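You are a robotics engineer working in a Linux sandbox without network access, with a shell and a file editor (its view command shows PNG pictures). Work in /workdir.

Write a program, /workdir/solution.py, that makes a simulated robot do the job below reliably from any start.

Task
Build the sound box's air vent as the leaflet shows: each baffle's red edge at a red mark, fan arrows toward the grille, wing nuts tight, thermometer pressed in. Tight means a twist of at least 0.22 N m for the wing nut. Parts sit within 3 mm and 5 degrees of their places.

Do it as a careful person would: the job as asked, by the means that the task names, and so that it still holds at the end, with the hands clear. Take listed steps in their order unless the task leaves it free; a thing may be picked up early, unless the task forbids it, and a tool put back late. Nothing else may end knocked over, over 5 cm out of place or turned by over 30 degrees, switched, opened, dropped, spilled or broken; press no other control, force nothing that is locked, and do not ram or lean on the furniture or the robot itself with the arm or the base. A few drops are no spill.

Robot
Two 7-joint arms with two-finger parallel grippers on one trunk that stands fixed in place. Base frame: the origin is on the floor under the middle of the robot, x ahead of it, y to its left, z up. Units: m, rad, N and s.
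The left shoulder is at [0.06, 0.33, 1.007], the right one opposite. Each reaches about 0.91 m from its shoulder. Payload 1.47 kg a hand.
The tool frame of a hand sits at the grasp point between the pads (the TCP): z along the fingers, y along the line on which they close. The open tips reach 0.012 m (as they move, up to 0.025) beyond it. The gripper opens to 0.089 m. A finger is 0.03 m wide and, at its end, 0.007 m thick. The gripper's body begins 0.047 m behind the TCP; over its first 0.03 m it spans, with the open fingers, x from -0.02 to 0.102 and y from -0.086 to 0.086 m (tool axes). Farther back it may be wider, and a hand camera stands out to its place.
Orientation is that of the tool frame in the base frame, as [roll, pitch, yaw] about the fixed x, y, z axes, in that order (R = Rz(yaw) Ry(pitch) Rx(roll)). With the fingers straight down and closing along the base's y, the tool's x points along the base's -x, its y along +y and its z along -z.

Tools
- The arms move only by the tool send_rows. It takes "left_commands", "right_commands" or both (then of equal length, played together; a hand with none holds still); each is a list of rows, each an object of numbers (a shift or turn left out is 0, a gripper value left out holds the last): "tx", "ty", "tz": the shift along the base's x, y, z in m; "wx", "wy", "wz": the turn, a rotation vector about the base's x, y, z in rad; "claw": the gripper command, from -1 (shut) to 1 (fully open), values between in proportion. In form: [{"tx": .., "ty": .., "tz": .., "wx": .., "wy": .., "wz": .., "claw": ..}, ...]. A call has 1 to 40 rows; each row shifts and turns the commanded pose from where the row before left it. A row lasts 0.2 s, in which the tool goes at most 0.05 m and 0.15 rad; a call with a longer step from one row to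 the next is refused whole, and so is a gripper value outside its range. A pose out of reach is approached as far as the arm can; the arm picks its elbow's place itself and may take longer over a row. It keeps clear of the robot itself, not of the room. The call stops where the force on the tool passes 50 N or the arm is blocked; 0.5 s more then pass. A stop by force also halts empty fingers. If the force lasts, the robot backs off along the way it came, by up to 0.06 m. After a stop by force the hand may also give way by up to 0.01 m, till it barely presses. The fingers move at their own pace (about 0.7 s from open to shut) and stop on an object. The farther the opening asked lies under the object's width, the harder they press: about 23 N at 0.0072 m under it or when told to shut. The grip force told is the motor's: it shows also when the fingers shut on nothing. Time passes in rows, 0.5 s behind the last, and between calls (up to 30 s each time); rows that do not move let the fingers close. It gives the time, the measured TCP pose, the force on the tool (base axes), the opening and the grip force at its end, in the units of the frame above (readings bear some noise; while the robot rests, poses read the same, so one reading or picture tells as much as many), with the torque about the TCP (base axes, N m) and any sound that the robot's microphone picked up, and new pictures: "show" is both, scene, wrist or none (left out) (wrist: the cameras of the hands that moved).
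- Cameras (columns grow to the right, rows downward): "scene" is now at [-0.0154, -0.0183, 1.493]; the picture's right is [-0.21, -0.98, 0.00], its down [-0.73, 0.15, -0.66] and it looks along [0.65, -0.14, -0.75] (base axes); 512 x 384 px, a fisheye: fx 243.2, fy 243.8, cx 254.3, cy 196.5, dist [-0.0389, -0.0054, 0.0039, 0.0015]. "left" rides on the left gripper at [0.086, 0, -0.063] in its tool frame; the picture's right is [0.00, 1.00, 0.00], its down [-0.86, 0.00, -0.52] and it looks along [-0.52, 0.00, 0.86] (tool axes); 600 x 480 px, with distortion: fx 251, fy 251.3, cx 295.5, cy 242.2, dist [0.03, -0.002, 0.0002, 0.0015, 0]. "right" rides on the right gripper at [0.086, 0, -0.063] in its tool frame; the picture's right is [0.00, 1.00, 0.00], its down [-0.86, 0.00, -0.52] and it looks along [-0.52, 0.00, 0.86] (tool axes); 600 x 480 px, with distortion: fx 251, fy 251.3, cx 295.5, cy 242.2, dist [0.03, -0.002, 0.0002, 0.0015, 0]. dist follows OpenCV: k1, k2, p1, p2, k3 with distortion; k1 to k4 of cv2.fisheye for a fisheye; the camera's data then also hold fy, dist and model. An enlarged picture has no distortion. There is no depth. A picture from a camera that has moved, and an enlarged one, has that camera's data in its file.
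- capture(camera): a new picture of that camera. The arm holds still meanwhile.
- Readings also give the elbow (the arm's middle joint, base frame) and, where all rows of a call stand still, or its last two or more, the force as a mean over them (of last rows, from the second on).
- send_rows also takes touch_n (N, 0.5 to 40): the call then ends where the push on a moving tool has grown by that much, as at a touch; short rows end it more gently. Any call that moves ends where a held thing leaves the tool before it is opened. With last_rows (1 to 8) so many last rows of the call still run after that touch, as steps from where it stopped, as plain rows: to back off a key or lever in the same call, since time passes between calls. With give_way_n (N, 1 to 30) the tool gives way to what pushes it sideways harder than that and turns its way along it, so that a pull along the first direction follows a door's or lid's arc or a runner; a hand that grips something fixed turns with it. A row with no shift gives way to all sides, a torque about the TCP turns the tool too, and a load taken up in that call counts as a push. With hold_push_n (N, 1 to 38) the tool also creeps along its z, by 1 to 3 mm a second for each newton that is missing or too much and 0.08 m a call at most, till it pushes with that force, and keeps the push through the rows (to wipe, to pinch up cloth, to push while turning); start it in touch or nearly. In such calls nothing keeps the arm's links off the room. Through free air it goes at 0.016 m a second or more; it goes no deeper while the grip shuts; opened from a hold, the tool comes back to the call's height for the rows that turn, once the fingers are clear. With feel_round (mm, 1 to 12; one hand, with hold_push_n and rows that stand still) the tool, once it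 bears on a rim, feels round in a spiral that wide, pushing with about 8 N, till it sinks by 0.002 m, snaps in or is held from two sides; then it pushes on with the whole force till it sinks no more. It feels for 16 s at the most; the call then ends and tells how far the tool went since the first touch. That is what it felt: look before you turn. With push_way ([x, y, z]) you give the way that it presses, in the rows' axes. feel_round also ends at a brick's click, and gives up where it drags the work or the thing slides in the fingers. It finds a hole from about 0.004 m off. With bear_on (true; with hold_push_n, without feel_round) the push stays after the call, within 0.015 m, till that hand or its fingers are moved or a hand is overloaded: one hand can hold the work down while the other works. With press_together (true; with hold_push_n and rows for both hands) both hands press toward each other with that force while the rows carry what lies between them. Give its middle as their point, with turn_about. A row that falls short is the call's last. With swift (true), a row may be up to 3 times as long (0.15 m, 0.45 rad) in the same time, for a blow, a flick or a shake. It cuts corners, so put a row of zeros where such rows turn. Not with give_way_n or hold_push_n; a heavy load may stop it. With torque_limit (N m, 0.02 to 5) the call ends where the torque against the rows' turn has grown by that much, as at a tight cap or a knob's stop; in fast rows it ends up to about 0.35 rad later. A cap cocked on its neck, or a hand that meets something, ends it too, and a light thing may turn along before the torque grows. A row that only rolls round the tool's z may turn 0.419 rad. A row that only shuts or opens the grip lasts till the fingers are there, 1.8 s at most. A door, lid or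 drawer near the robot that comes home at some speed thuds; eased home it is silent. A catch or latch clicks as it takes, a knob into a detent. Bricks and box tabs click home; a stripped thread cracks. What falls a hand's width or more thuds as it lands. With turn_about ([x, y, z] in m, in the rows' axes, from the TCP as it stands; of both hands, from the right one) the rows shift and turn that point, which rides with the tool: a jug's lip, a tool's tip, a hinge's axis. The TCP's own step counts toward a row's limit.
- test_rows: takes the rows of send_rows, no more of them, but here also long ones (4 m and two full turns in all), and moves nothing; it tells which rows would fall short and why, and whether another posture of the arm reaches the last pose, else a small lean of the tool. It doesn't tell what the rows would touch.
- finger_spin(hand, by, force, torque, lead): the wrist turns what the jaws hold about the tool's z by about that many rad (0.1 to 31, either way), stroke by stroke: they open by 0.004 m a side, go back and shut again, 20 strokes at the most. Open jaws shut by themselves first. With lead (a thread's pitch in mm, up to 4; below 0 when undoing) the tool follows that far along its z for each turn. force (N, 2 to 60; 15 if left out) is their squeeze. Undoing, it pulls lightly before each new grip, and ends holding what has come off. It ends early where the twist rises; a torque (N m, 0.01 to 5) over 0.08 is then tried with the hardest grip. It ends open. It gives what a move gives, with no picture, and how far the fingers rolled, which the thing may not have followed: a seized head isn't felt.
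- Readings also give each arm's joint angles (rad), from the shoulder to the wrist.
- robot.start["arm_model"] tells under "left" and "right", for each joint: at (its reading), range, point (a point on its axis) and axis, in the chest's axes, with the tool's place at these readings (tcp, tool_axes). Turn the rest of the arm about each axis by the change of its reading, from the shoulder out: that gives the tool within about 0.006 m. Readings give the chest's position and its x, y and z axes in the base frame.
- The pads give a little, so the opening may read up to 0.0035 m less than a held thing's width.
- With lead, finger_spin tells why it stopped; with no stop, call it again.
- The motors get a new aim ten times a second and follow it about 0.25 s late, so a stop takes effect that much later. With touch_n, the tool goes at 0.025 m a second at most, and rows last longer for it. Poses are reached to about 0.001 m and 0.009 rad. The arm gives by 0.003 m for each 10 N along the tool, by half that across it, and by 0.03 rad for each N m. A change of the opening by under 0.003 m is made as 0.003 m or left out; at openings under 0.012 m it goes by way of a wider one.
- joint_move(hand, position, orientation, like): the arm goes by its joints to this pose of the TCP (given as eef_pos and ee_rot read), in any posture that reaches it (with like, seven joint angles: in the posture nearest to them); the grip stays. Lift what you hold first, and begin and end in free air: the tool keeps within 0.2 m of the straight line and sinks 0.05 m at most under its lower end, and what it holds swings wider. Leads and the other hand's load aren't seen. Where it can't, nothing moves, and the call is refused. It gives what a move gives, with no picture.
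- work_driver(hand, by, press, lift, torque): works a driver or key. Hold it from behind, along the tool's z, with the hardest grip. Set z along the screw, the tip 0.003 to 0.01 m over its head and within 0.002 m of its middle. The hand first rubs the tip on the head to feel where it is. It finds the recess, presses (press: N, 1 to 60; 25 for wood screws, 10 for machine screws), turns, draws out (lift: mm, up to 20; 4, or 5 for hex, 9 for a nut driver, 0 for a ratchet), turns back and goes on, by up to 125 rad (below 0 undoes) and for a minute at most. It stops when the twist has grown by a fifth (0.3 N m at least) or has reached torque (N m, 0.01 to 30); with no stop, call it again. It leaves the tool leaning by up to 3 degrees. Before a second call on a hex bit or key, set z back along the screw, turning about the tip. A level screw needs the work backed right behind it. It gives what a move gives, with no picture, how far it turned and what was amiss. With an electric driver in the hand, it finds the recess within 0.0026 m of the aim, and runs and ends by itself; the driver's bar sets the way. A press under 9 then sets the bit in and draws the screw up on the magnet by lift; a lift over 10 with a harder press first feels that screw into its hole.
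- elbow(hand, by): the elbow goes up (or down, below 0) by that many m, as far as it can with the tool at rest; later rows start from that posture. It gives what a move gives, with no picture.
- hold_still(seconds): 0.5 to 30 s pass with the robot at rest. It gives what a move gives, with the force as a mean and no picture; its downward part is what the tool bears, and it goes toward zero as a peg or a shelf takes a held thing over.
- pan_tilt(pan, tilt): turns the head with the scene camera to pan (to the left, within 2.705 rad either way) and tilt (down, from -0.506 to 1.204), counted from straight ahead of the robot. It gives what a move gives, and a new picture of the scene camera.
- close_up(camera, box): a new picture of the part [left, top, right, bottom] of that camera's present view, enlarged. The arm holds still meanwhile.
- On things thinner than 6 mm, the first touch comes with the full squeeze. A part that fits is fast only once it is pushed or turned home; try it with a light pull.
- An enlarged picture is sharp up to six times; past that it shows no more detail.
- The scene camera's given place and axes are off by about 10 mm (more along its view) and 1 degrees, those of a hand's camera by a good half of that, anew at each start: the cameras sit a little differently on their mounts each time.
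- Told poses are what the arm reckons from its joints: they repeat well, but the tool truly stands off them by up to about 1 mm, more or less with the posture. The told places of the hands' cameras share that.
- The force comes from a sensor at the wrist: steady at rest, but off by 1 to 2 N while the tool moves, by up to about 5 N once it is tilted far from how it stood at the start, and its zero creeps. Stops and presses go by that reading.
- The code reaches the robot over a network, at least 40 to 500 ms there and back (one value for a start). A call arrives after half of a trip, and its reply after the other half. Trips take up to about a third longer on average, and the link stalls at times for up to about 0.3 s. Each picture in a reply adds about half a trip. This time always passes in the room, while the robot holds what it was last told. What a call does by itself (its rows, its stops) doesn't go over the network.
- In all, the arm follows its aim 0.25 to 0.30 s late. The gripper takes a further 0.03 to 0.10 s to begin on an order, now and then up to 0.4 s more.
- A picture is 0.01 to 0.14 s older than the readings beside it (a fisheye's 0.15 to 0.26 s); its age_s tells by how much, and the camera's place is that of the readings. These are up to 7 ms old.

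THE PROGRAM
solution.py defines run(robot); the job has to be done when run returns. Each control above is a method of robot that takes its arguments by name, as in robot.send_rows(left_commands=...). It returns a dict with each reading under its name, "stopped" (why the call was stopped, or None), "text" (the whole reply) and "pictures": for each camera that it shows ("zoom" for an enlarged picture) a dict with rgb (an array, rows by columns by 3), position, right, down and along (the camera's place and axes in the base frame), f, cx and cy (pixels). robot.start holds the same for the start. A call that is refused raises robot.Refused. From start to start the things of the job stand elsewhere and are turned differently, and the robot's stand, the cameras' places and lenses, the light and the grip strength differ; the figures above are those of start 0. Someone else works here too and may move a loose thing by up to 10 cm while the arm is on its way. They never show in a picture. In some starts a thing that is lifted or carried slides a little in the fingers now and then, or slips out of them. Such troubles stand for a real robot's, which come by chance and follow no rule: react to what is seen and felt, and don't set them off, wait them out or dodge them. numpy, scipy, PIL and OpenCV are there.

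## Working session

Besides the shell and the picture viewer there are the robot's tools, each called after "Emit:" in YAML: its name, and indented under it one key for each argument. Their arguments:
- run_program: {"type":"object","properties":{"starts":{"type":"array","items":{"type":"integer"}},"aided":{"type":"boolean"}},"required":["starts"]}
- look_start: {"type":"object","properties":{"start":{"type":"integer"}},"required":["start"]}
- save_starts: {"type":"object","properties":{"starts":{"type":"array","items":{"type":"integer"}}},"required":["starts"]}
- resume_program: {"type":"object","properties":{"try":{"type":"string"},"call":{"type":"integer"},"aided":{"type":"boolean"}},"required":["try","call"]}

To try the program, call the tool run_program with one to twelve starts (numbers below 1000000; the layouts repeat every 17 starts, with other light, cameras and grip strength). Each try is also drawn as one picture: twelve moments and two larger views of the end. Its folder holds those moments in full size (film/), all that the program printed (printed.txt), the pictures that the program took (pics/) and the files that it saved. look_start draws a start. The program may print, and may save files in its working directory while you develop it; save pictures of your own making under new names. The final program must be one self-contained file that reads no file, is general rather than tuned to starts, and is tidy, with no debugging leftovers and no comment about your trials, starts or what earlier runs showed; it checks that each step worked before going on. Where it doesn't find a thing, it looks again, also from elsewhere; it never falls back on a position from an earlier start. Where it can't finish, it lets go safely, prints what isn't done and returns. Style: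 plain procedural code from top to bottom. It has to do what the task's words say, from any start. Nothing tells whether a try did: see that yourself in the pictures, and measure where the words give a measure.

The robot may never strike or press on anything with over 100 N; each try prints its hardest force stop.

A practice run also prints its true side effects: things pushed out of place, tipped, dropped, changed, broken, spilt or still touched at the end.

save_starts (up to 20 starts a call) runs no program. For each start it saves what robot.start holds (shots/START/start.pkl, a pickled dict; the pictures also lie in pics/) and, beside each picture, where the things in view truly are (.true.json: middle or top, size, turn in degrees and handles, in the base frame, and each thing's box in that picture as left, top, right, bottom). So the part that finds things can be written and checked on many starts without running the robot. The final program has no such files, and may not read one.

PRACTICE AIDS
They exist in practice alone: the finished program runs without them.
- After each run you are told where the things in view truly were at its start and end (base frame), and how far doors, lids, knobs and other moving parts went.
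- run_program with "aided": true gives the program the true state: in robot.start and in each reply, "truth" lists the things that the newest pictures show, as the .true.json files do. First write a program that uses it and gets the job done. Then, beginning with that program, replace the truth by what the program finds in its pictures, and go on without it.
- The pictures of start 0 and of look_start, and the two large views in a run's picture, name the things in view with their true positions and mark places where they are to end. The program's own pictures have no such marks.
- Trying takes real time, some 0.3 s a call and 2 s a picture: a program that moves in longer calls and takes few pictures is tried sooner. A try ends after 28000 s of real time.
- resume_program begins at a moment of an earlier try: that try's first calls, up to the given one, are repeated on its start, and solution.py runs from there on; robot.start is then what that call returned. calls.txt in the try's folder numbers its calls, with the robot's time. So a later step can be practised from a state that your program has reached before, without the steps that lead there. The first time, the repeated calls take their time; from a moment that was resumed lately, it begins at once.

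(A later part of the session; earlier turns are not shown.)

```bash
cd /workdir && cat dev/p8_handle.py dev/p9_job.py
```

```text
# ---------------------------------------------------------------- picking up and putting down

def go_near(hand, poses):
    """Takes the hand through free air to the first of some poses, in a posture that suits the others too."""
    found = posture_for(hand, poses, joints(hand))
    if not found:
        raise Trouble("the %s hand does not reach" % hand)
    travel(hand, found[0])


def holds(hand, width):
    return -4.5 * MM < opening(hand) - width < 2.5 * MM and opening(hand) > 1.5 * MM


def take_hold(plan):
    """Looks at a thing from close by and grips it. Tells whether it stood as the plan has it."""
    name, hand, grasp = plan["name"], plan["hand"], plan["grasp"]
    at, before, lifted = waypoints(PLACE[name] @ grasp, APPROACH, LIFT)
    park(OTHER[hand])
    jaws(hand, plan["width"] + plan["room"])
    go_near(hand, [before, at, lifted])
    if not follow(name, close_view(hand, around(name, 0.015))):
        raise Trouble("the %s is not where it was" % kind(name))
    if apart(at, PLACE[name] @ grasp) > 0.012:
        return False
    plan["from"], at = PLACE[name], PLACE[name] @ grasp
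    if not (glide(hand, at @ shift(z=-0.045), touch_n=6) and glide(hand, at, 0.004, touch_n=4)):
        glide(hand, before)
        raise Trouble("the fingers met something on their way to the %s" % kind(name))
    send(hand, [{"claw": -1.0}, STILL])
    if not holds(hand, plan["width"]):
        jaws(hand, plan["width"] + plan["room"])
        glide(hand, before)
        raise Trouble("the fingers did not close on the %s" % kind(name))
    off = (inverse(tool(hand)) @ at)[:3, 3]
    HELD[hand], NOW["plan"] = (name, shift(off[0], 0, off[2]) @ inverse(grasp)), plan
    return True


def check_hold(plan):
    if not holds(plan["hand"], plan["width"]):
        raise Trouble("the %s slipped out of the fingers" % kind(plan["name"]))


def let_go(plan):
    hand = plan["hand"]
    HELD.pop(hand)
    jaws(hand, plan["width"] + 10 * MM)
    glide(hand, AIM[hand] @ shift(z=-RETREAT), 0.01)


def hand_pose(plan, height=0.0):
    """The tool's pose with which the held thing is at a height above its seat."""
    return shift(z=height) @ pose_of(plan["base"]) @ plan["seat"] @ inverse(HELD[plan["hand"]][1])


def bring(plan):
    """Lifts the held thing and takes it above its seat."""
    hand = plan["hand"]
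    glide(hand, shift(z=LIFT) @ AIM[hand], 0.01)
    check_hold(plan)
    at, behind_it, above = waypoints(hand_pose(plan), RETREAT, plan["lift"])
    go_near(hand, [above, at, behind_it])
    check_hold(plan)


def sight_base(plan):
    if plan["base"] and plan["name"] != "lid" and not follow(plan["base"], close_view(plan["hand"], square(hand_pose(plan)[:3, 3], 0.3))):
        raise Trouble("the %s is not where it was" % kind(plan["base"]))


def sight_load(plan):
    """Measures how the held thing sits in the fingers."""
    name, hand = plan["name"], plan["hand"]
    views = [close_view(hand, around(name, 0.015))]
    for camera in (OTHER[hand], "scene") if plan["base"] else ():
        view = close_view(camera, np.r_[around(name, 0.02), around(plan["base"], 0.0)])
        if anchor(view, plan["base"]):
            views.append(view)
    T, share = fit(name, PLACE[name], views, play((2, 0.3, 2), (0.4, 2, 0.4), tool(hand)))
    HELD[hand] = name, inverse(tool(hand)) @ T


def lower(plan):
    """Lowers the held thing till it bears. Gives the height above its seat at which it does."""
    hand = plan["hand"]
    glide(hand, hand_pose(plan, plan["lift"] - 4 * MM), 0.004, touch_n=4)
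    glide(hand, hand_pose(plan, -3 * MM), 0.003, touch_n=5)
    check_hold(plan)
    return tool(hand)[2, 3] - hand_pose(plan)[2, 3]


def put_down(plan):
    for _ in range(4):
        sight_base(plan)
        sight_load(plan)
        if lower(plan) < 3 * MM:
            return let_go(plan)
        glide(plan["hand"], hand_pose(plan, plan["lift"]), 0.01)
    raise Trouble("the %s does not go down into its place" % kind(plan["name"]))


def empty_hands():
    """Puts what a hand still holds back where it came from."""
    for hand in list(HELD):
        plan = dict(NOW["plan"], base=None, seat=NOW["plan"]["from"], lift=LIFT)
        try:
            check_hold(plan)
            if apart(tool(hand), hand_pose(plan)) > 0.01:
                bring(plan)
                sight_load(plan)
                lower(plan)
        except Trouble:
            pass
        let_go(plan)


def fetch(names, seats, lift, upright=False):
    """Brings one of the things above a seat in the duct. Gives the plan by which it is held."""
    for _ in range(6):
        plan = choose_route(names, seats, lift, upright)
        if take_hold(plan):
            bring(plan)
            if plan["base"] == "duct":
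                return plan
            put_down(plan)
    raise Trouble("the %s could not be taken the right way" % kind(names[0]))


# ---------------------------------------------------------------- the job

def confirm(plan, seat):
    """Checks that a part that was let go sits in its seat, and counts it as built in."""
    name = plan["name"]
    PLACE[name] = PLACE["duct"] @ seat
    seen = follow(name, close_view(plan["hand"], around(name, 0.015)))
    if not seen or apart(PLACE[name], PLACE["duct"] @ seat, 0.0) > 3.5 * MM:
        raise Trouble("the %s does not sit in its place" % kind(name))
    BUILT[name] = seat


def stud_stretch(poses):
    """How far an upright hand has to stretch for the farther stud, with the duct at each of the poses."""
    return np.max([np.min([stretch_needed(hand, poses @ shift(x * MM, 0, 0.187) @ pointing_down(0.0)) for hand in HANDS], 0)
                   for x in STUDS], 0)


def draw_duct_near():
    """Slides the duct a little toward the robot, if a stud is too far off for turning a nut on it."""
    if stud_stretch(PLACE["duct"]) < 0.624:
        return
    steps = np.array(list(itertools.product(np.arange(-0.14, 0.001, 0.005), np.arange(-0.06, 0.061, 0.01), [0], [0], [0],
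                                            np.radians(np.arange(-16, 17, 2)))))
    steps = steps[stud_stretch(nudge(PLACE["duct"], steps)) < 0.615]
    steps = steps[np.argsort(np.linalg.norm(steps * [1, 1, 1, 0, 0, 0.2], axis=1))]
    hull, skip = shape("duct")["hull"], ["duct", "table"] + list(BUILT)
    for step in steps[:400]:
        gap = clearance(carry(nudge(PLACE["duct"], np.linspace(0 * step, step, 6)), hull), 0.0, skip)
        plan = gap.min() >= min(gap[0] - MM, 8 * MM) and best_option(
            grasp_options("duct", PLACE["duct"], None, [nudge(PLACE["duct"], step)], 0.0))
        if plan and take_hold(plan):
            glide(plan["hand"], hand_pose(plan), 0.003)
            let_go(plan)
            if not follow("duct", close_view("scene", around("duct", 0.02))) or stud_stretch(PLACE["duct"]) > 0.624:
                raise Trouble("the duct did not come along")
            return
    raise Trouble("there is no room to draw the duct within reach")


def put_in_plate(names, x, yaws):
    half = PLATES[kind(names[0])][1]
    plan = fetch([name for name in names if name not in BUILT], shift(x * MM, 0, (9 + half) * MM) @ turn("z", yaws), 0.105)
    put_down(plan)
    confirm(plan, plan["seat"])


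def put_on_lid():
    plan = fetch(["lid"], shift(z=[0.105]), 0.03)
    put_down(plan)
    confirm(plan, plan["seat"])
    SHAPES["duct"] = shape("closed duct")
    for name in BUILT:
        del PLACE[name]


def wrist_angle(hand):
    return joints(hand)[6] * joint_signs(hand)[6]


def roll(hand, angle, sink=0.0, **options):
    """Turns the upright hand clockwise, as seen from above."""
    return send(hand, rows_for(np.array([0, 0, -sink, 0, 0, -angle]), sweep=0.4) + [STILL], **options)


def sight_stud(plan):
    """Where a stud's top is, by two pictures half a turn of the wrist apart."""
    hand = plan["hand"]
    roll(hand, np.pi / 2 - wrist_angle(hand))
    sight_base(plan)
    stud = PLACE["duct"] @ plan["seat"]
    views = [close_view(hand, around("stud", 0.01, stud))]
    roll(hand, -np.pi)
    views.append(close_view(hand, around("stud", 0.01, stud)))
    return fit("stud", stud, views, play(1.0, 0))[0]


def touch_down(hand, at):
    """Lowers the hand gently through a pose. Gives the height at which it touches."""
    glide(hand, shift(z=4 * MM) @ at, 0.004, touch_n=4)
    glide(hand, shift(z=-6 * MM) @ at, 0.001, touch_n=3)
    return tool(hand)[2, 3]


def find_thread(plan):
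    """Sets the held nut on its stud: in the hole it sinks deeper than beside it."""
    hand, stud = plan["hand"], sight_stud(plan)
    at = shift(*(stud - AIM[hand] @ HELD[hand][1])[:3, 3]) @ AIM[hand]
    at[2, 3] = touch_down(hand, at @ shift(y=4 * MM))
    for x, y in ((0, 0), (0, 0), (1.5, 0), (-1.5, 0), (0, 1.5), (0, -1.5), (3, 0), (-3, 0), (4.5, 0), (-4.5, 0)):
        send(hand, [{"tz": 4 * MM}])
        check_hold(plan)
        if 0.55 * MM < at[2, 3] - touch_down(hand, at @ shift(x * MM, y * MM)) < 2.5 * MM:
            return
    raise Trouble("the wing nut does not find its stud")


def screw_on_nut(x):
    seats = shift(x * MM, 0, 0.12) @ turn("z", np.arange(0, 360, 30))
    plan = fetch([name for name in NUTS if name not in BUILT], seats, 0.03, True)
    hand = plan["hand"]
    find_thread(plan)
    height = tool(hand)[2, 3]
    for stroke in range(18):
        if not roll(hand, np.pi, 0.5 * MM, torque_limit=0.12):
            break
        jaws(hand, 0.048)
        roll(hand, -np.pi, tool(hand)[2, 3] - height + 0.5 * MM * min(stroke, 10))
        jaws(hand, 0.0)
    for _ in range(16):
        send(hand, [{"wz": -0.03}] * 2 + [STILL] * 2)
        if NOW[hand + "_wrist_torque"][2] > 0.35:
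            break
    seat = shift(x * MM, 0, 0.114) @ turn("z", heading((inverse(PLACE["duct"]) @ tool(hand))[:, 0]))
    let_go(plan)
    confirm(plan, seat)


def press_in_thermometer():
    plan = fetch(["thermometer"], shift(THERMOMETER_HOLE * MM, 0, 0.133) @ turn("z", np.arange(0, 360, 30)), 0.065)
    hand = plan["hand"]
    put_down(plan)
    jaws(hand, 0.0)
    top = carry(PLACE["duct"], np.array([[THERMOMETER_HOLE * MM, 0, 0.13]]))[0]
    at = shift(*top) @ pointing_down(heading(AIM[hand][:, 0])) @ shift(z=-fingertip(0.0))
    go_near(hand, [shift(z=0.03) @ at, at])
    glide(hand, at, 0.002, touch_n=3)
    send(hand, [STILL] * 20, hold_push_n=30)
    glide(hand, shift(z=0.05) @ at)
    confirm(plan, shift(z=-7 * MM) @ plan["seat"])


STEPS = ([("the duct is out of reach", draw_duct_near, ())]
         + [("the %s is not in its slot" % name, put_in_plate, ([name], x, [0.0] if name == "fan" else [0.0, 180.0]))
          for name, x in SLOTS.items()]
         + [("a baffle is not in its slot", put_in_plate, (BAFFLES, x, [90.0 - 90.0 * wall])) for x, wall in RED_MARKS]
         + [("the lid is not on", put_on_lid, ())]
         + [("a wing nut is not tight", screw_on_nut, (x,)) for x in STUDS]
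         + [("the thermometer is not pressed in", press_in_thermometer, ())])


def persist(step, arguments, tries=4):
    """Does a step; after trouble it frees the hands, looks at everything anew and tries again."""
    for _ in range(tries - 1):
        try:
            return step(*arguments)
        except Trouble as trouble:
            print("Trying again:", trouble)
            empty_hands()
            survey()
    step(*arguments)


def run(robot):
    NOW.update(robot.start, robot=robot)
    LENS.update(robot.start["pictures"])
    MOUNT["scene"] = np.eye(4)
    for hand in HANDS:
        AIM[hand], MOUNT[hand] = tool(hand), inverse(tool(hand)) @ told_pose(LENS[hand])
    calibrate()
    survey()
    for text, step, arguments in STEPS:
        persist(step, arguments)
    for hand in HANDS:
        park(hand)
```

```bash
cd /workdir && cat dev/p1_arm.py
```

```text
"""Builds the sound box's air vent as its leaflet shows."""
import itertools

import cv2
import numpy as np
from scipy.optimize import least_squares
from scipy.spatial.transform import Rotation

MM = 0.001
TABLE = 0.73
UP = np.array([0.0, 0.0, 1.0])
HANDS = ("right", "left")
OTHER = {"left": "right", "right": "left"}
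SIDE = {"left": 1.0, "right": -1.0}
ROW = ("tx", "ty", "tz", "wx", "wy", "wz")
STILL = {"tx": 0.0}

NOW = {}      # the robot and its newest readings
AIM = {}      # hand -> the pose it was last told to take
LENS = {}     # camera -> a whole picture of it, for its focal length and size
MOUNT = {}    # camera -> its pose on what carries it
PLACE = {}    # thing -> its pose in the base frame
BUILT = {}    # part that is in its place -> its pose in the duct's frame
HELD = {}     # hand -> (thing, its pose in the tool frame)


class Trouble(Exception):
    """A step did not work."""


# ---------------------------------------------------------------- poses

def unit(v):
    v = np.asarray(v, float)
    return v / np.maximum(np.linalg.norm(v, axis=-1, keepdims=True), 1e-12)


def shift(x=0.0, y=0.0, z=0.0):
    """Pure shifts as 4x4 poses; arrays give stacks of poses."""
    p = np.stack(np.broadcast_arrays(x, y, z), -1)
    T = np.tile(np.eye(4), p.shape[:-1] + (1, 1))
    T[..., :3, 3] = p
    return T


def turn(axis, degrees):
    """Pure turns about "x", "y" or "z" as 4x4 poses."""
    a = np.radians(degrees)
    i, j = {"x": (1, 2), "y": (2, 0), "z": (0, 1)}[axis]
    T = np.tile(np.eye(4), np.shape(a) + (1, 1))
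    T[..., i, i] = T[..., j, j] = np.cos(a)
    T[..., j, i] = np.sin(a)
    T[..., i, j] = -np.sin(a)
    return T


def inverse(T):
    out = np.zeros_like(T)
    out[..., :3, :3] = np.swapaxes(T[..., :3, :3], -1, -2)
    out[..., :3, 3:] = -out[..., :3, :3] @ T[..., :3, 3:]
    out[..., 3, 3] = 1.0
    return out


def carry(T, points):
    """Points (n, 3) taken through one pose or a stack of poses."""
    return points @ np.swapaxes(T[..., :3, :3], -1, -2) + T[..., None, :3, 3]


def combine(*stacks):
    """All products of one pose out of each stack."""
    out = np.eye(4)[None]
    for stack in stacks:
        out = (out[:, None] @ np.reshape(stack, (1, -1, 4, 4))).reshape(-1, 4, 4)
    return out


def nudge(T, step):
    """T shifted by step[:3] and turned about its own origin by the rotation vector step[3:]."""
    step = np.asarray(step, float)
    out = np.tile(T, step.shape[:-1] + (1, 1))
    out[..., :3, :3] = Rotation.from_rotvec(step[..., 3:]).as_matrix() @ T[:3, :3]
    out[..., :3, 3] += step[..., :3]
    return out


def between(A, B):
    """The step that nudges A onto B."""
    return np.r_[B[:3, 3] - A[:3, 3], Rotation.from_matrix(B[:3, :3] @ A[:3, :3].T).as_rotvec()]


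def apart(A, B, lever=0.05):
    """How far two poses differ, with their turn counted at the end of a lever."""
    step = between(A, B)
    return np.linalg.norm(step[:3]) + lever * np.linalg.norm(step[3:])


def heading(v):
    return np.degrees(np.arctan2(v[1], v[0]))


# ---------------------------------------------------------------- the robot's calls

def call(control, **arguments):
    reply = getattr(NOW["robot"], control)(**arguments)
    NOW.update(reply)
    for hand, (name, grip) in HELD.items():
        PLACE[name] = tool(hand) @ grip
    return reply


def tool(hand):
    T = shift(*NOW[hand + "_eef_pos"])
    T[:3, :3] = Rotation.from_euler("xyz", NOW[hand + "_ee_rot"]).as_matrix()
    return T


def joints(hand):
    return np.array(NOW[hand + "_joint angles"], float)


def opening(hand):
    return NOW[hand + "_grip_width"]


def force(hand):
    return np.array(NOW[hand + "_contact_force"], float)


def rest():
    call("hold_still", seconds=0.5)


def send(hand, rows, **options):
    """Plays rows and keeps track of the commanded pose. Tells whether nothing stopped the hand."""
    stopped = call("send_rows", **{hand + "_commands": rows}, **options)["stopped"]
    for row in rows:
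        AIM[hand] = nudge(AIM[hand], [row.get(key, 0.0) for key in ROW])
    if stopped or "hold_push_n" in options or "give_way_n" in options:
        AIM[hand] = tool(hand)
    return not stopped


def rows_for(step, stride=0.03, sweep=0.12):
    count = int(max(1, np.ceil(np.linalg.norm(step[:3]) / stride), np.ceil(np.linalg.norm(step[3:]) / sweep)))
    count = min(count, 38)
    return [dict(zip(ROW, (np.asarray(step) / count).tolist()))] * count


def glide(hand, goal, stride=0.03, **options):
    """Goes straight to a pose. Tells whether nothing stopped the hand."""
    return send(hand, rows_for(between(AIM[hand], goal), stride) + [STILL], **options)


def jaws(hand, width):
    send(hand, [{"claw": float(np.clip(width / 0.0444 - 1.0, -1.0, 1.0))}])


# ---------------------------------------------------------------- the arms' kinematics

UPPER_ARM = np.array([0.0525, 0.0, 0.293])
FOREARM = np.array([-0.0775, 0.0, 0.3425])
WRIST_TO_TOOL = np.array([-0.076, 0.0, 0.2468])
JOINT_LOW = np.array([-3.054, -2.024, -3.054, -0.052, -3.054, -1.658, -3.054])
JOINT_HIGH = np.array([3.054, 2.059, 3.054, 3.159, 3.054, 3.106, 3.054])
STRETCH = 0.646


def shoulder(hand):
    return np.array([0.06, 0.33 * SIDE[hand], 1.007])


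def joint_signs(hand):
    return np.where(np.arange(7) % 2 == 0, -SIDE[hand], 1.0)


def forward(hand, q):
    """The tool's poses for postures (n, 7), and balls (centres, radii) that cover the arm."""
    q = np.degrees(np.atleast_2d(q) * joint_signs(hand)).T
    upper = shift(*shoulder(hand)) @ turn("z", q[0]) @ turn("y", q[1]) @ turn("z", q[2])
    fore = upper @ shift(*UPPER_ARM) @ turn("y", q[3])
    wrist = fore @ shift(*FOREARM) @ turn("z", q[4]) @ turn("y", q[5])
    T = wrist @ shift(*WRIST_TO_TOOL) @ turn("z", q[6] + 180.0)
    centres = np.concatenate([
        carry(upper, np.array([[0, 0, 0], [0, 0, 0.17], UPPER_ARM])),
        carry(fore, np.array([[-0.07, 0, 0.08], [-0.0775, 0, 0.16], [-0.0775, 0, 0.25], FOREARM])),
        carry(wrist, np.array([[-0.07, 0, 0.01], [-0.076, 0, 0.06]]))], 1)
    return T, centres, np.array([0.125, 0.07, 0.085, 0.06, 0.055, 0.06, 0.07, 0.055, 0.048])


def stretch_needed(hand, T):
    """The least distance from shoulder to wrist with which tool poses can be taken."""
    axis = T[..., :3, 2]
    line = T[..., :3, 3] - WRIST_TO_TOOL[2] * axis - shoulder(hand)
    along = np.sum(line * axis, -1)
    across = np.linalg.norm(line - along[..., None] * axis, axis=-1)
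    return np.hypot(along, across + WRIST_TO_TOOL[0])


def postures(hand, T):
    """All postures that give a tool pose, found for a fine series of last joint angles."""
    q7 = np.radians(np.arange(-168.0, 168.1, 2.0))
    wrist = T @ turn("z", -180.0 - np.degrees(q7)) @ shift(*-WRIST_TO_TOOL)
    line = wrist[:, :3, 3] - shoulder(hand)
    span = np.linalg.norm(line, axis=1)
    a, b = np.linalg.norm(UPPER_ARM), np.linalg.norm(FOREARM)
    straight = np.arctan2(UPPER_ARM[0], UPPER_ARM[2]) - np.arctan2(FOREARM[0], FOREARM[2])
    q4 = straight + np.arccos(np.clip((span ** 2 - a * a - b * b) / (2 * a * b), -1, 1))
    unbend = turn("y", -np.degrees(q4))[:, :3, :3]
    local = unit(unbend @ UPPER_ARM + FOREARM)
    line = unit(line)
    hinge = wrist[:, :3, 1]
    lean = np.sum(hinge * line, 1)
    first = unit(hinge - lean[:, None] * line)
    share = -local[:, 2] * lean / np.sqrt(np.maximum(1 - lean ** 2, 1e-9))
    left_over = local[:, 0] ** 2 - share ** 2
    found = []
    for branch, flip in itertools.product((1, -1), (1, -1)):
        z = (local[:, 2:] * line + share[:, None] * first
             + branch * np.sqrt(np.maximum(left_over, 0))[:, None] * np.cross(line, first))
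        x = (line - local[:, 2:] * z) / local[:, :1]
        fore = np.stack([x, np.cross(z, x), z], 2)
        U = fore @ unbend
        W = np.swapaxes(fore, 1, 2) @ wrist[:, :3, :3]
        q = np.stack([np.arctan2(flip * U[:, 1, 2], flip * U[:, 0, 2]), flip * np.arccos(np.clip(U[:, 2, 2], -1, 1)),
                      np.arctan2(flip * U[:, 2, 1], -flip * U[:, 2, 0]), q4, np.arctan2(-W[:, 0, 1], W[:, 1, 1]),
                      np.arctan2(-W[:, 2, 0], W[:, 2, 2]), q7], 1) * joint_signs(hand)
        fine = (left_over > 0) & (span < STRETCH) & (span > 0.2) & (np.abs(q[:, 0]) < 2.0)
        found.append(q[fine & np.all((q > JOINT_LOW + 0.1) & (q < JOINT_HIGH - 0.1), 1)])
    return np.concatenate(found)


def strain(q):
    """How awkward postures are: twisted, or near the ends of the joints."""
    room = np.minimum(q - JOINT_LOW, JOINT_HIGH - q)
    return (0.5 * q[..., 2] ** 2 + 0.12 * q[..., 4] ** 2 + 4.0 * np.sum(np.maximum(0.5 - room, 0) ** 2, -1)
            + 2.0 * np.maximum(-0.8 - q[..., 5], 0))


def posture_for(hand, poses, near=None):
    """The easiest posture for the first pose from which the others are near, and its strain; else None."""
    q = postures(hand, poses[0])
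    cost = strain(q)
    if near is not None:
        cost = cost + 0.1 * np.abs(q - near).sum(1)
    for T in poses[1:]:
        onward = postures(hand, T)
        if not len(q) or not len(onward):
            return None
        jump = np.abs(q[:, None] - onward[None]).max(2)
        cost = cost + np.where(jump < 0.9, jump + strain(onward), np.inf).min(1) / (len(poses) - 1)
    order = np.argsort(cost)[:12]
    order = order[np.isfinite(cost[order])]
    if not len(order):
        return None
    _, centres, radii = forward(hand, q[order])
    order = order[clearance(centres, radii) > 0.01]
    return (q[order[0]], cost[order[0]]) if len(order) else None


# ---------------------------------------------------------------- keeping clear

ROOMY = 0.05    # wider gaps count as this one


def fingertip(width):
    """How far the fingers reach beyond the TCP at an opening."""
    return np.sqrt(0.05 ** 2 - (width / 2 - 0.0105) ** 2) - 0.025


def hand_balls(width):
    """Balls (centres, radii) in the tool frame that cover fingers, gripper and camera."""
    half, tip = width / 2 / MM, fingertip(width) / MM
    balls = [(94, 0, -79, 19), (70, 0, -98, 9), (50, 0, -111, 9), (-42, 0, -100, 27),
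             (0, 0, -135, 44), (0, 0, -170, 50)]
    for s in (1, -1):
        balls += [(x, s * (half + 3.5), tip - z, 3.5) for x in (-11.5, -4, 4, 11.5) for z in (3.5, 11, 19, 27, 35)]
        balls += [(x, s * (half + 7), tip - z, 6) for x in (-4, 4) for z in (16, 28)]
        balls += [(x, s * (half + 9), tip - 44, 8) for x in (-7, 7)]
        balls += [(0, s * (half + 22), tip - 60, 13), (0, s * (0.75 * half + 41), -44 - 0.5 * half, 12)]
        balls += [(0, s * y, z, r) for y, z, r in ((10, -45, 15), (11, -66, 24), (32, -66, 24), (22, -100, 32))]
    balls = np.array(balls) * MM
    return balls[:, :3], balls[:, 3]


def clearance(centres, radii, skip=()):
    """For each set of balls (k, n, 3): the least gap to the table and to the things on it."""
    gap = np.full(len(centres), ROOMY) if "table" in skip else (centres[..., 2] - radii).min(1) - TABLE
    carried = [name for name, _ in HELD.values()]
    for name, T in PLACE.items():
        if name not in skip and name not in carried:
            gap = np.minimum(gap, gap_to(name, T, centres, radii))
    return gap


def gap_to(name, T, centres, radii):
    solids, hull = shape(name)["solids"], carry(T, shape(name)["hull"])
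    radii = np.broadcast_to(radii, centres.shape[:2])
    near = np.ones(radii.shape, bool)
    for k, (low, high) in enumerate(zip(hull.min(0), hull.max(0))):
        near &= np.abs(centres[..., k] - (low + high) / 2) < radii + (high - low) / 2 + ROOMY
    gap = np.full(radii.shape, ROOMY)
    local = ((centres[near] - T[:3, 3]) @ T[:3, :3]).T[:, None]
    over = np.maximum(solids[:, 0].T[..., None] - local, local - solids[:, 1].T[..., None])
    gap[near] = (np.sqrt(np.sum(np.maximum(over, 0) ** 2, 0)) + np.minimum(over.max(0), 0)).min(0) - radii[near]
    return gap.min(1)


def arm_balls(hand, q):
    """Balls that cover arm, hand and load in each of the postures."""
    T, centres, radii = forward(hand, q)
    points, sizes = hand_balls(opening(hand))
    if hand in HELD:
        name, grip = HELD[hand]
        load = carry(grip, shape(name)["hull"])
        points, sizes = np.r_[points, load], np.r_[sizes, np.full(len(load), 2 * MM)]
    return np.concatenate([centres, carry(T, points)], 1), np.r_[radii, sizes]


def arms_gap(hand, q, other_q):
    centres, radii = arm_balls(hand, q)
    others, sizes = arm_balls(OTHER[hand], other_q)
    return np.array([(np.linalg.norm(c[:, None] - others[0], axis=2) - radii[:, None] - sizes).min() for c in centres])


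def way_is_free(hand, start, end):
    """Whether the straight way in the joints keeps clear, or at least as clear as its ends."""
    count = int(np.abs(end - start).max() / 0.06) + 8
    q = np.linspace(start, end, count)
    gap = np.minimum(clearance(*arm_balls(hand, q)), arms_gap(hand, q, joints(OTHER[hand])))
    tcp = forward(hand, q)[0][:, :3, 3]
    wanted = np.minimum(gap[0] + 0.1 * np.linalg.norm(tcp - tcp[0], axis=1),
                        gap[-1] + 0.1 * np.linalg.norm(tcp - tcp[-1], axis=1))
    return bool(np.all(gap > np.minimum(wanted - 3 * MM, 0.025)))


def swing(hand, end):
    """Follows the straight way in the joints, in pieces that bow only a little."""
    start = joints(hand)
    T = forward(hand, np.linspace(start, end, 13))[0]
    bow = T[:, :3, 3] - np.linspace(T[0, :3, 3], T[-1, :3, 3], 13)
    if np.linalg.norm(bow, axis=1).max() > 0.1 or bow[:, 2].min() < -0.03:
        swing(hand, (start + end) / 2)
        swing(hand, end)
        return
    try:
        reply = call("joint_move", hand=hand, position=T[-1, :3, 3].tolist(), like=end.tolist(),
                     orientation=Rotation.from_matrix(T[-1, :3, :3]).as_euler("xyz").tolist())
    except NOW["robot"].Refused as refusal:
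        raise Trouble("the %s arm found no way: %s" % (hand, refusal))
    AIM[hand] = tool(hand) if reply["stopped"] else T[-1]
    if reply["stopped"]:
        raise Trouble("the %s arm was stopped: %s" % (hand, reply["stopped"]))


def drawn_back(hand, q, height):
    """A posture like q with the tool higher up and, where need be, nearer to the shoulder."""
    T = forward(hand, q)[0][0]
    inward = unit((shoulder(hand) - T[:3, 3]) * [1, 1, 0])
    for back in (0.0, 0.02, 0.05, 0.1, 0.15):
        options = postures(hand, shift(*(height * UP + back * inward)) @ T)
        if len(options):
            return options[np.argmin(np.abs(options - q).sum(1))]
    return q


def travel(hand, end):
    """Takes the arm to a posture through free air."""
    start = joints(hand)
    if np.abs(start - end).max() < 0.01:
        return
    for first, last in ((0, 0), (0.06, 0), (0, 0.06), (0.06, 0.06), (0.14, 0.14), (0.25, 0.25)):
        way = [start] + [drawn_back(hand, q, rise) for q, rise in ((start, first), (end, last)) if rise] + [end]
        if all(way_is_free(hand, a, b) for a, b in zip(way, way[1:])):
            for q in way[1:]:
                swing(hand, q)
            rest()
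            return
    raise Trouble("no free way for the %s arm" % hand)


def pointing_down(yaw):
    """The tool pointing down, with its camera on the side that yaw names."""
    return turn("z", yaw) @ turn("x", 180.0)


def park(hand):
    """Takes the arm to its own side, out of the way, with its camera looking toward the middle of the table."""
    q = postures(hand, shift(0.30, 0.60 * SIDE[hand], 1.06) @ pointing_down(115.0 * SIDE[hand]) @ turn("y", -20.0))
    travel(hand, q[np.argmin(strain(q))])
    if hand not in HELD and opening(hand) < 0.085:
        jaws(hand, 0.089)
```

```bash
cd /workdir && cat dev/x_log.py dev/x_resume.py tools/lay.py tools/cal.py tools/show.py tools/plan1.py tools/res.sh tools/mk.sh tools/ed.py; ls runs
```

```text
import pickle,os,sys,time as _time,copy as _copy,traceback
sys.path.insert(0,'/workdir/tools')
import lay as _lay
_LOGF=[];_TRUE={}
def log(*a):
    if not _LOGF: _LOGF.append(open('log.txt','a'))
    print('[%s %.0f]'%(NOW.get('_n'),NOW.get('time',0)),*a,file=_LOGF[0],flush=True)
def fmt(T): return '(%.1f %.1f %.1f | %.1f %.1f %.1f)'%(*(T[:3,3]*1e3),*Rotation.from_matrix(T[:3,:3]).as_euler('xyz',degrees=True))
def fst(e): return '(%.1f %.1f %.1f | %.1f %.1f %.1f)'%(*(e[:3]*1e3),*np.degrees(e[3:]))
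_NAMES={'duct':'plywood duct','lid':'duct lid','baffle':'baffle board','filter':'dust filter','grille':'green grille','fan':'fan','wing nut':'wing nut','thermometer':'dial thermometer','nut holder':'wing nut holder'}
_MID={'duct':.06,'lid':.0165,'wing nut':.0095,'thermometer':-.033,'nut holder':.03}
def terr(name,T):
    c=carry(T,np.array([[0,0,_MID.get(kind(name),0)]]))[0]
    L=[t for t in NOW.get('truth') or [] if t['name']==_NAMES.get(kind(name))]
    if not L: return ''
    t=min(L,key=lambda t:np.linalg.norm(c-t['centre']))
    return 'ERR(%.1f %.1f %.1f yaw %.0f tilt %.0f/%s)'%(*((c-t['centre'])*1e3),(heading(T[:,0])-t['yaw']+90)%180-90,np.degrees(np.arccos(np.clip(T[2,2],-1,1))),t['tilt'])
_STATE=('AIM','LENS','MOUNT','PLACE','BUILT','HELD','TABLE_COLOUR','TABLE_RIM')
def _state(skip=()): return dict({k:_copy.deepcopy(globals()[k]) for k in _STATE if k not in skip},now={k:v for k,v in NOW.items() if k not in('robot','pictures')},closed='lid' in BUILT and 'lid' not in PLACE)
def _keep(v):
    os.makedirs('views',exist_ok=True);v['n']=NOW['_n'];v['k']=NOW['_k']
    pickle.dump(dict(_state(('LENS',)),view=dict({k:x for k,x in v.items() if k!='rgb'},png=cv2.imencode('.png',v['rgb'])[1] if v['rgb'].shape[1]>1000 else None)),open('views/%03d.pkl'%NOW['_n'],'wb'));return v
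_call=call
def call(control,**a):
    NOW['_n']=NOW.get('_n',0)+1
    NOW['_k']=NOW.get('_k',0)+(control=='close_up')
    try: r=_call(control,**a)
    except Exception as e: log('REFUSED',control,e);raise
    h=a.get('hand') or ('left' if 'left_commands' in a else 'right' if 'right_commands' in a else None) or NOW.get('_h','right');NOW['_h']=h
    if control!='close_up':
        log('  .',control[:5],h[0],{k:v for k,v in a.items() if k not in('left_commands','right_commands','hand','position','orientation','like','seconds')} or '',fmt(tool(h)),'F',force(h).tolist(),'M',NOW[h+'_wrist_torque'],'w %.1f'%(opening(h)*1e3),'g',NOW[h+'_grasp_force'],'STOP '+str(r['stopped']).replace('; the commanded pose is now the measured one','') if r['stopped'] else '',r.get('heard') or '')
    return r
def _wrap(name,after):
    f=globals()[name]
    def g(*a,**k):
        t=_time.time();pre=_copy.copy(PLACE);r=f(*a,**k);after(r,pre,_time.time()-t,*a,**k);return r
    globals()[name]=g
def _who(): return [f.name for f in traceback.extract_stack() if f.name not in('g','<lambda>','_who','_fit')][-1]
def _fit(r,pre,t,name,T,views,steps):
    w=_who()
    if w not in('search','duct_in'): log('fit',w,name,[(v['camera'][0],v.get('n')) for v in views],'share %.2f'%r[1],'d',fst(between(T,r[0])),terr(name,r[0]))
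_wrap('fit',_fit)
_wrap('close_view',lambda r,*a:_keep(r));_wrap('head_view',lambda r,*a:_keep(r))
_wrap('follow',lambda r,pre,t,name,view,*a:log('FOLLOW',name,r,'colour %.2f'%colour_share(name,PLACE[name],view)))
_wrap('search',lambda r,pre,t,name,*a,**k:log('SEARCH',name,['%.2f'%m for m,_ in r[:3]],r and fmt(r[0][1]),r and terr(name,r[0][1]),'%.1fs'%t))
_wrap('choose_route',lambda p,pre,t,*a:log('PLAN',p['name'],p['hand'],'to',p['base'],'cost %.1f'%p['cost'],'grasp',fmt(p['grasp']),'%.1fs'%t))
_wrap('fit_mount',lambda r,pre,t,hand,views,p:log('MOUNT',hand,r,fst(between(inverse(views[0]['carrier'])@told_pose(views[0]),MOUNT[hand])),fmt(PLACE['duct']),terr('duct',PLACE['duct'])))
_wrap('lower',lambda r,pre,t,plan:log('LOWER',plan['name'],'%.1f'%(r*1e3)))
def _tinit(self,*a): Exception.__init__(self,*a);log('TROUBLE',*a);pickle.dump(dict(_state(('LENS',)),loc={k:v for k,v in sys._getframe(1).f_locals.items() if k not in('view','views')}),open('trouble_%d.pkl'%NOW.get('_n',0),'wb'))
Trouble.__init__=_tinit
def _step(k,f):
    def g(*a):
        log('STEP',k,f.__name__,a,'real %.0f cpu %.0f'%(_time.time()-_T0,_time.process_time()));pickle.dump(_state(),open('step%d_%d.pkl'%(k,NOW.get('_n',0)),'wb'));return f(*a)
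    return g
_T0=_time.time()
STEPS=[(t,_step(k,f),a) for k,(t,f,a) in enumerate(STEPS)]

def _load(robot,f):
    S=pickle.load(open(f,'rb'));NOW.update(S.pop('now'));NOW.update(robot.start,robot=robot,_k=0)
    if S.pop('closed'): SHAPES['duct']=shape('closed duct')
    for k,x in S.items(): (globals()[k].update if isinstance(x,dict) else globals()[k].extend)(x)
import json,pickle,glob,numpy as np
def load_src(*files):
    G={}
    exec(compile(''.join(open('/workdir/dev/'+f).read() for f in files),'sol','exec'),G)
    return G
def truths(s):
    T={}
    def add(t):
        for k in T:
            if k[0]==t['name'] and np.linalg.norm(np.subtract(k[1],t['centre']))<0.01: return
        T[(t['name'],tuple(t['centre']))]=t
    for c in ['scene','right','left']:
        for t in json.load(open(f'/workdir/shots/{s}/pics/000_{c}.true.json'))['things']: add(t)
    return list(T.values())
def places(G,tr):
    shift,turn,TABLE=G['shift'],G['turn'],G['TABLE'];P={}
    def get(n): return [t for t in tr if t['name']==n]
    for d in get('plywood duct'): P['duct']=shift(*d['centre'][:2],TABLE)@turn('z',d['yaw']+180)
    for d in get('duct lid'): P['lid']=shift(*d['centre'][:2],d['foot_top_z'][0])@turn('z',d['yaw']+180)
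    for i,d in enumerate(sorted(get('baffle board'),key=lambda t:t['centre'][1])): P['baffle %d'%(i+1)]=shift(*d['centre'])@turn('z',d['yaw'])
    for n,m in (('dust filter','filter'),('green grille','grille'),('fan','fan')):
        for d in get(n): P[m]=shift(*d['centre'])@turn('z',d['yaw']+180)
    for n,m in (('baffle holder','rack 1'),('fan holder','rack 2'),('wing nut holder','nut holder')):
        for d in get(n): P[m]=shift(*d['centre'][:2],TABLE)@turn('z',d['yaw'])
    if 'rack 2' not in P and 'grille' in P: P['rack 2']=P['grille']@turn('z',180)@shift(.005,0,-.051)
    for i,d in enumerate(sorted(get('wing nut'),key=lambda t:-t['centre'][1])): P['wing nut %d'%(i+1)]=shift(*d['centre'][:2],d['foot_top_z'][0])@turn('z',d['yaw'])
    if 'nut holder' not in P and 'wing nut 1' in P: P['nut holder']=P['wing nut 1']@turn('z',-90)@shift(.06,0,-.06)
    if 'nut holder' in P:
        for i,x in enumerate((-.06,-.005)): P.setdefault('wing nut %d'%(i+1),P['nut holder']@shift(x,0,.06)@turn('z',90))
    for d in get('dial thermometer'):
        P['thermometer']=shift(*d['centre'])@turn('z',d['yaw'])@turn('x',d['tilt'])@shift(z=.033)
    for d in get('leaflet'): P['leaflet']=shift(*d['centre'])@turn('z',d['yaw']%180-180)@turn('x',63.)
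    if 'leaflet' not in P and 'duct' in P: P['leaflet']=shift(P['duct'][0,3]+.23,P['duct'][1,3]+.05,.863)@turn('z',-90)@turn('x',63.)
    return P
import cv2
def overlay(G,view,things,size=None,crop=None):
    im=view['rgb'][:,:,::-1].copy();K=2;im=cv2.resize(im,None,fx=K,fy=K,interpolation=cv2.INTER_CUBIC);allu=[]
    for n,T in things:
        p,nr,at,w,sg=G['matches'](n,T,view,1.2)
        if not len(p): continue
        u=G['project'](view,G['carry'](T,p));hit=(w>.25)&(abs(at-(u*nr).sum(1))<2*sg);allu.append(u)
        for a,h in zip((u+.5)*K-.5,hit): cv2.circle(im,tuple(int(x) for x in a*16),28,(0,255,0) if h else (255,0,255),-1,cv2.LINE_AA,4)
    if crop and allu:
        u=np.concatenate(allu[:1])*K;c=(u.min(0)+u.max(0))/2;r=int(np.ptp(u,axis=0).max()/2*crop)+10
        im=cv2.getRectSubPix(im,(int(2.5*r),2*r),tuple(float(x) for x in c))
    return cv2.resize(im,(size,size*4//5),interpolation=cv2.INTER_AREA) if size else im
def grid(ims,cols,out='pics/m.png'):
    ims=ims+[ims[0]*0]*(-len(ims)%cols)
    cv2.imwrite(out,np.vstack([np.hstack(ims[i:i+cols]) for i in range(0,len(ims),cols)]))
def load_cal(G,s):
    L=pickle.load(open(f'/workdir/runs/007_start{s}/cal.pkl','rb'));G['MOUNT'].update(L['mount']);G['PLACE'].clear();G['PLACE'].update(L['place']);return L['views']
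def load_all(g):
    G=load_src(*[f.split('/')[-1] for f in sorted(glob.glob('/workdir/dev/p*.py'))]);g.update({k:v for k,v in G.items() if not k.startswith('__')});return G
def load_state(G,f):
    S=pickle.load(open(glob.glob(f if f[0]=='/' else '/workdir/runs/'+f)[0],'rb'));v=S.pop('view',None) or S.pop('loc',None)
    G['NOW'].update(S.pop('now'));G['SHAPES'].pop('duct',None)
    if S.pop('closed'): G['SHAPES']['duct']=G['shape']('closed duct')
    for k,x in S.items():
        G[k].clear();(G[k].update if isinstance(x,dict) else G[k].extend)(x)
    return v
def load_view(G,run,n):
    d=glob.glob(f'/workdir/runs/{run}')[0];v=load_state(G,f'{d}/views/{n:03d}.pkl')
    if v['png'] is None:
        k=v.get('k') or sum('close_up' in l for l in open(d+'/calls.txt').readlines()[:n])
        F=sorted(glob.glob(d+'/pics/*_zoom.png'),key=lambda f:int(f.split('/')[-1].split('_')[0]))
        last=pickle.load(open(max(glob.glob(d+'/views/*'),key=lambda f:int(f.split('/')[-1][:-4])),'rb'))['view'].get('k',len(F))
        v['rgb']=cv2.imread(F[k-1+len(F)-last])[:,:,::-1].copy()
    else: v['rgb']=cv2.imdecode(v['png'],1)
    return v
def label(im,t):
    cv2.putText(im,t,(3,14),0,.5,(0,255,255),1,cv2.LINE_AA);return im
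import sys,time;sys.path.insert(0,'tools')
from lay import *
G=load_all(globals())
for r in sys.argv[1:]:
    N=sorted(int(f[-7:-4]) for f in glob.glob(f'runs/{r}/views/*'))
    for ns in (N[1:5],N[5:9]):
        if len(ns)<4: continue
        V=[load_view(G,r,n) for n in ns];t=time.time();P=[duct_in(v) for v in V]
        print(r,fit_mount(V[0]['camera'],V,P),PLACE['duct'][:2,3].round(4),[round(float(fit('duct',PLACE['duct'],[v],play(.2,.03))[1]),2) for v in V],'%.1f'%(time.time()-t))
"""show.py cols size run:n[:thing,thing] ... -> pics/m.png (things as known before that picture)"""
import sys;sys.path.insert(0,'tools')
from lay import *
G=load_all(globals());ims=[];run=None
for a in sys.argv[3:]:
    p=a.split(':')
    if 'start' in p[0]: run=p.pop(0)
    v=load_view(G,run,int(p[0]));th=[(n,T) for n,T in PLACE.items() if len(p)>1 and (p[1]=='all' or any(n.startswith(k) for k in p[1].split(',')))]
    ims.append(label(overlay(G,v,th,int(sys.argv[2])),f'{run} {p[0]} {v["camera"]}'))
grid(ims,int(sys.argv[1]))
import sys,time;sys.path.insert(0,'tools')
from lay import *
G=load_src(*[f[4:] for f in sorted(glob.glob('dev/p*.py'))]);globals().update({k:v for k,v in G.items() if not k.startswith('__')})
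for h in ():
    q=postures(h, shift(0.30, 0.60 * SIDE[h], 1.06) @ pointing_down(115.0 * SIDE[h]) @ turn("y", -20.0));q=q[np.argmin(strain(q))];T,c,r=forward(h,q);print(q.round(2),T[0,:3,2].round(2),c[0,[1,5]].round(2).tolist())
for s in map(int,sys.argv[1:]):
    PLACE.clear();PLACE.update(places(G,truths(s)));D=PLACE['duct'];out=[];t=time.time()
    x,y=D[:2,3];TABLE_RIM[:]=[[x-.29,y-.65,TABLE],[x-.29,y+.65,TABLE],[x+.4,y+.65,TABLE],[x+.4,y-.65,TABLE]]
    yaws=lambda *a:turn('z',np.array(a,float));R=np.arange(0,360,30)
    jobs=[(['filter'],shift(-.136,0,.056)@yaws(0,180),.105),(['fan'],shift(.108,0,.055)@yaws(0),.105),(['grille'],shift(.149,0,.056)@yaws(0,180),.105)]+[(BAFFLES,shift(x*MM,0,.056)@yaws(0 if w>0 else 180),.105) for x,w in RED_MARKS]
    jobs+=[(['lid'],shift(z=.105)@yaws(0),.03)]+[(NUTS,shift(x*MM,0,.12)@yaws(*R),.03) for x in STUDS]+[(['thermometer'],shift(.08,0,.133)@yaws(*R),.065)]
    done=[]
    for names,seats,lift in jobs:
        names=[n for n in names if n in PLACE and n not in done];o=names[0][:3] if names else '-'
        for k in range(2 if names else 0):
            try: p=choose_route(names,seats,lift,names[0] in NUTS)
            except Trouble: o+=' FAIL';break
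            n=p['name'];a=PLACE[n]@p['grasp'];PLACE[n]=pose_of(p['base'])@p['seat'];b=PLACE[n]@p['grasp']
            tl=lambda a:np.degrees(np.arccos(min(1,-a[2,2])))*(1 if a[2,0]>-.01 else -1)
            o+=' %s%.0f/%.0f(%.1f)'%(p['hand'][0],tl(a),tl(b),p['cost'])
            if p['base']=='duct': done.append(n);break
        out.append(o)
    print(s,' | '.join(out),'%.0fs'%(time.time()-t),flush=True)
#!/bin/bash
# res.sh RUN STEP [LAST]
cd /workdir; F=$(ls runs/$1/step$2_*.pkl | head -1); echo $F
cat > /tmp/xr.py <<EOT
def run(robot):
    _load(robot,'/workdir/$F')
    for t,f,a in STEPS[$2:$3]: f(*a)
EOT
tools/mk.sh dev/x_log.py dev/x_resume.py /tmp/xr.py
#!/bin/bash
cd /workdir; cat dev/p*.py "$@" > solution.py; python3 -m pyflakes solution.py 2>/dev/null | grep -v "redefinition\|imported but" ; python3 -m py_compile solution.py
def sub(f,*pairs):
    s=open('/workdir/dev/'+f).read()
    for a,b in zip(pairs[::2],pairs[1::2]):
        assert s.count(a)==1,(f,a,s.count(a)); s=s.replace(a,b)
    open('/workdir/dev/'+f,'w').write(s)
def fn(f,name,new):
    """replace one top-level function"""
    s=open('/workdir/dev/'+f).read();a=s.index('def '+name+'(');b=s.find('\n\n\n',a);b=len(s) if b<0 else b+3
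    open('/workdir/dev/'+f,'w').write(s[:a]+(new.strip('\n')+'\n\n\n' if new else '')+s[b:])
002_start1
003_start1
004_start1
005_start1
006_start22
006_start24
007_start17
007_start19
007_start20
007_start21
007_start23
007_start25
007_start26
007_start28
007_start29
007_start30
007_start31
007_start33
008_start1
009_start1
010_start1
011_start1
012_start1
013_start1
014_start0
014_start2
014_start3
014_start4
014_start6
014_start7
```

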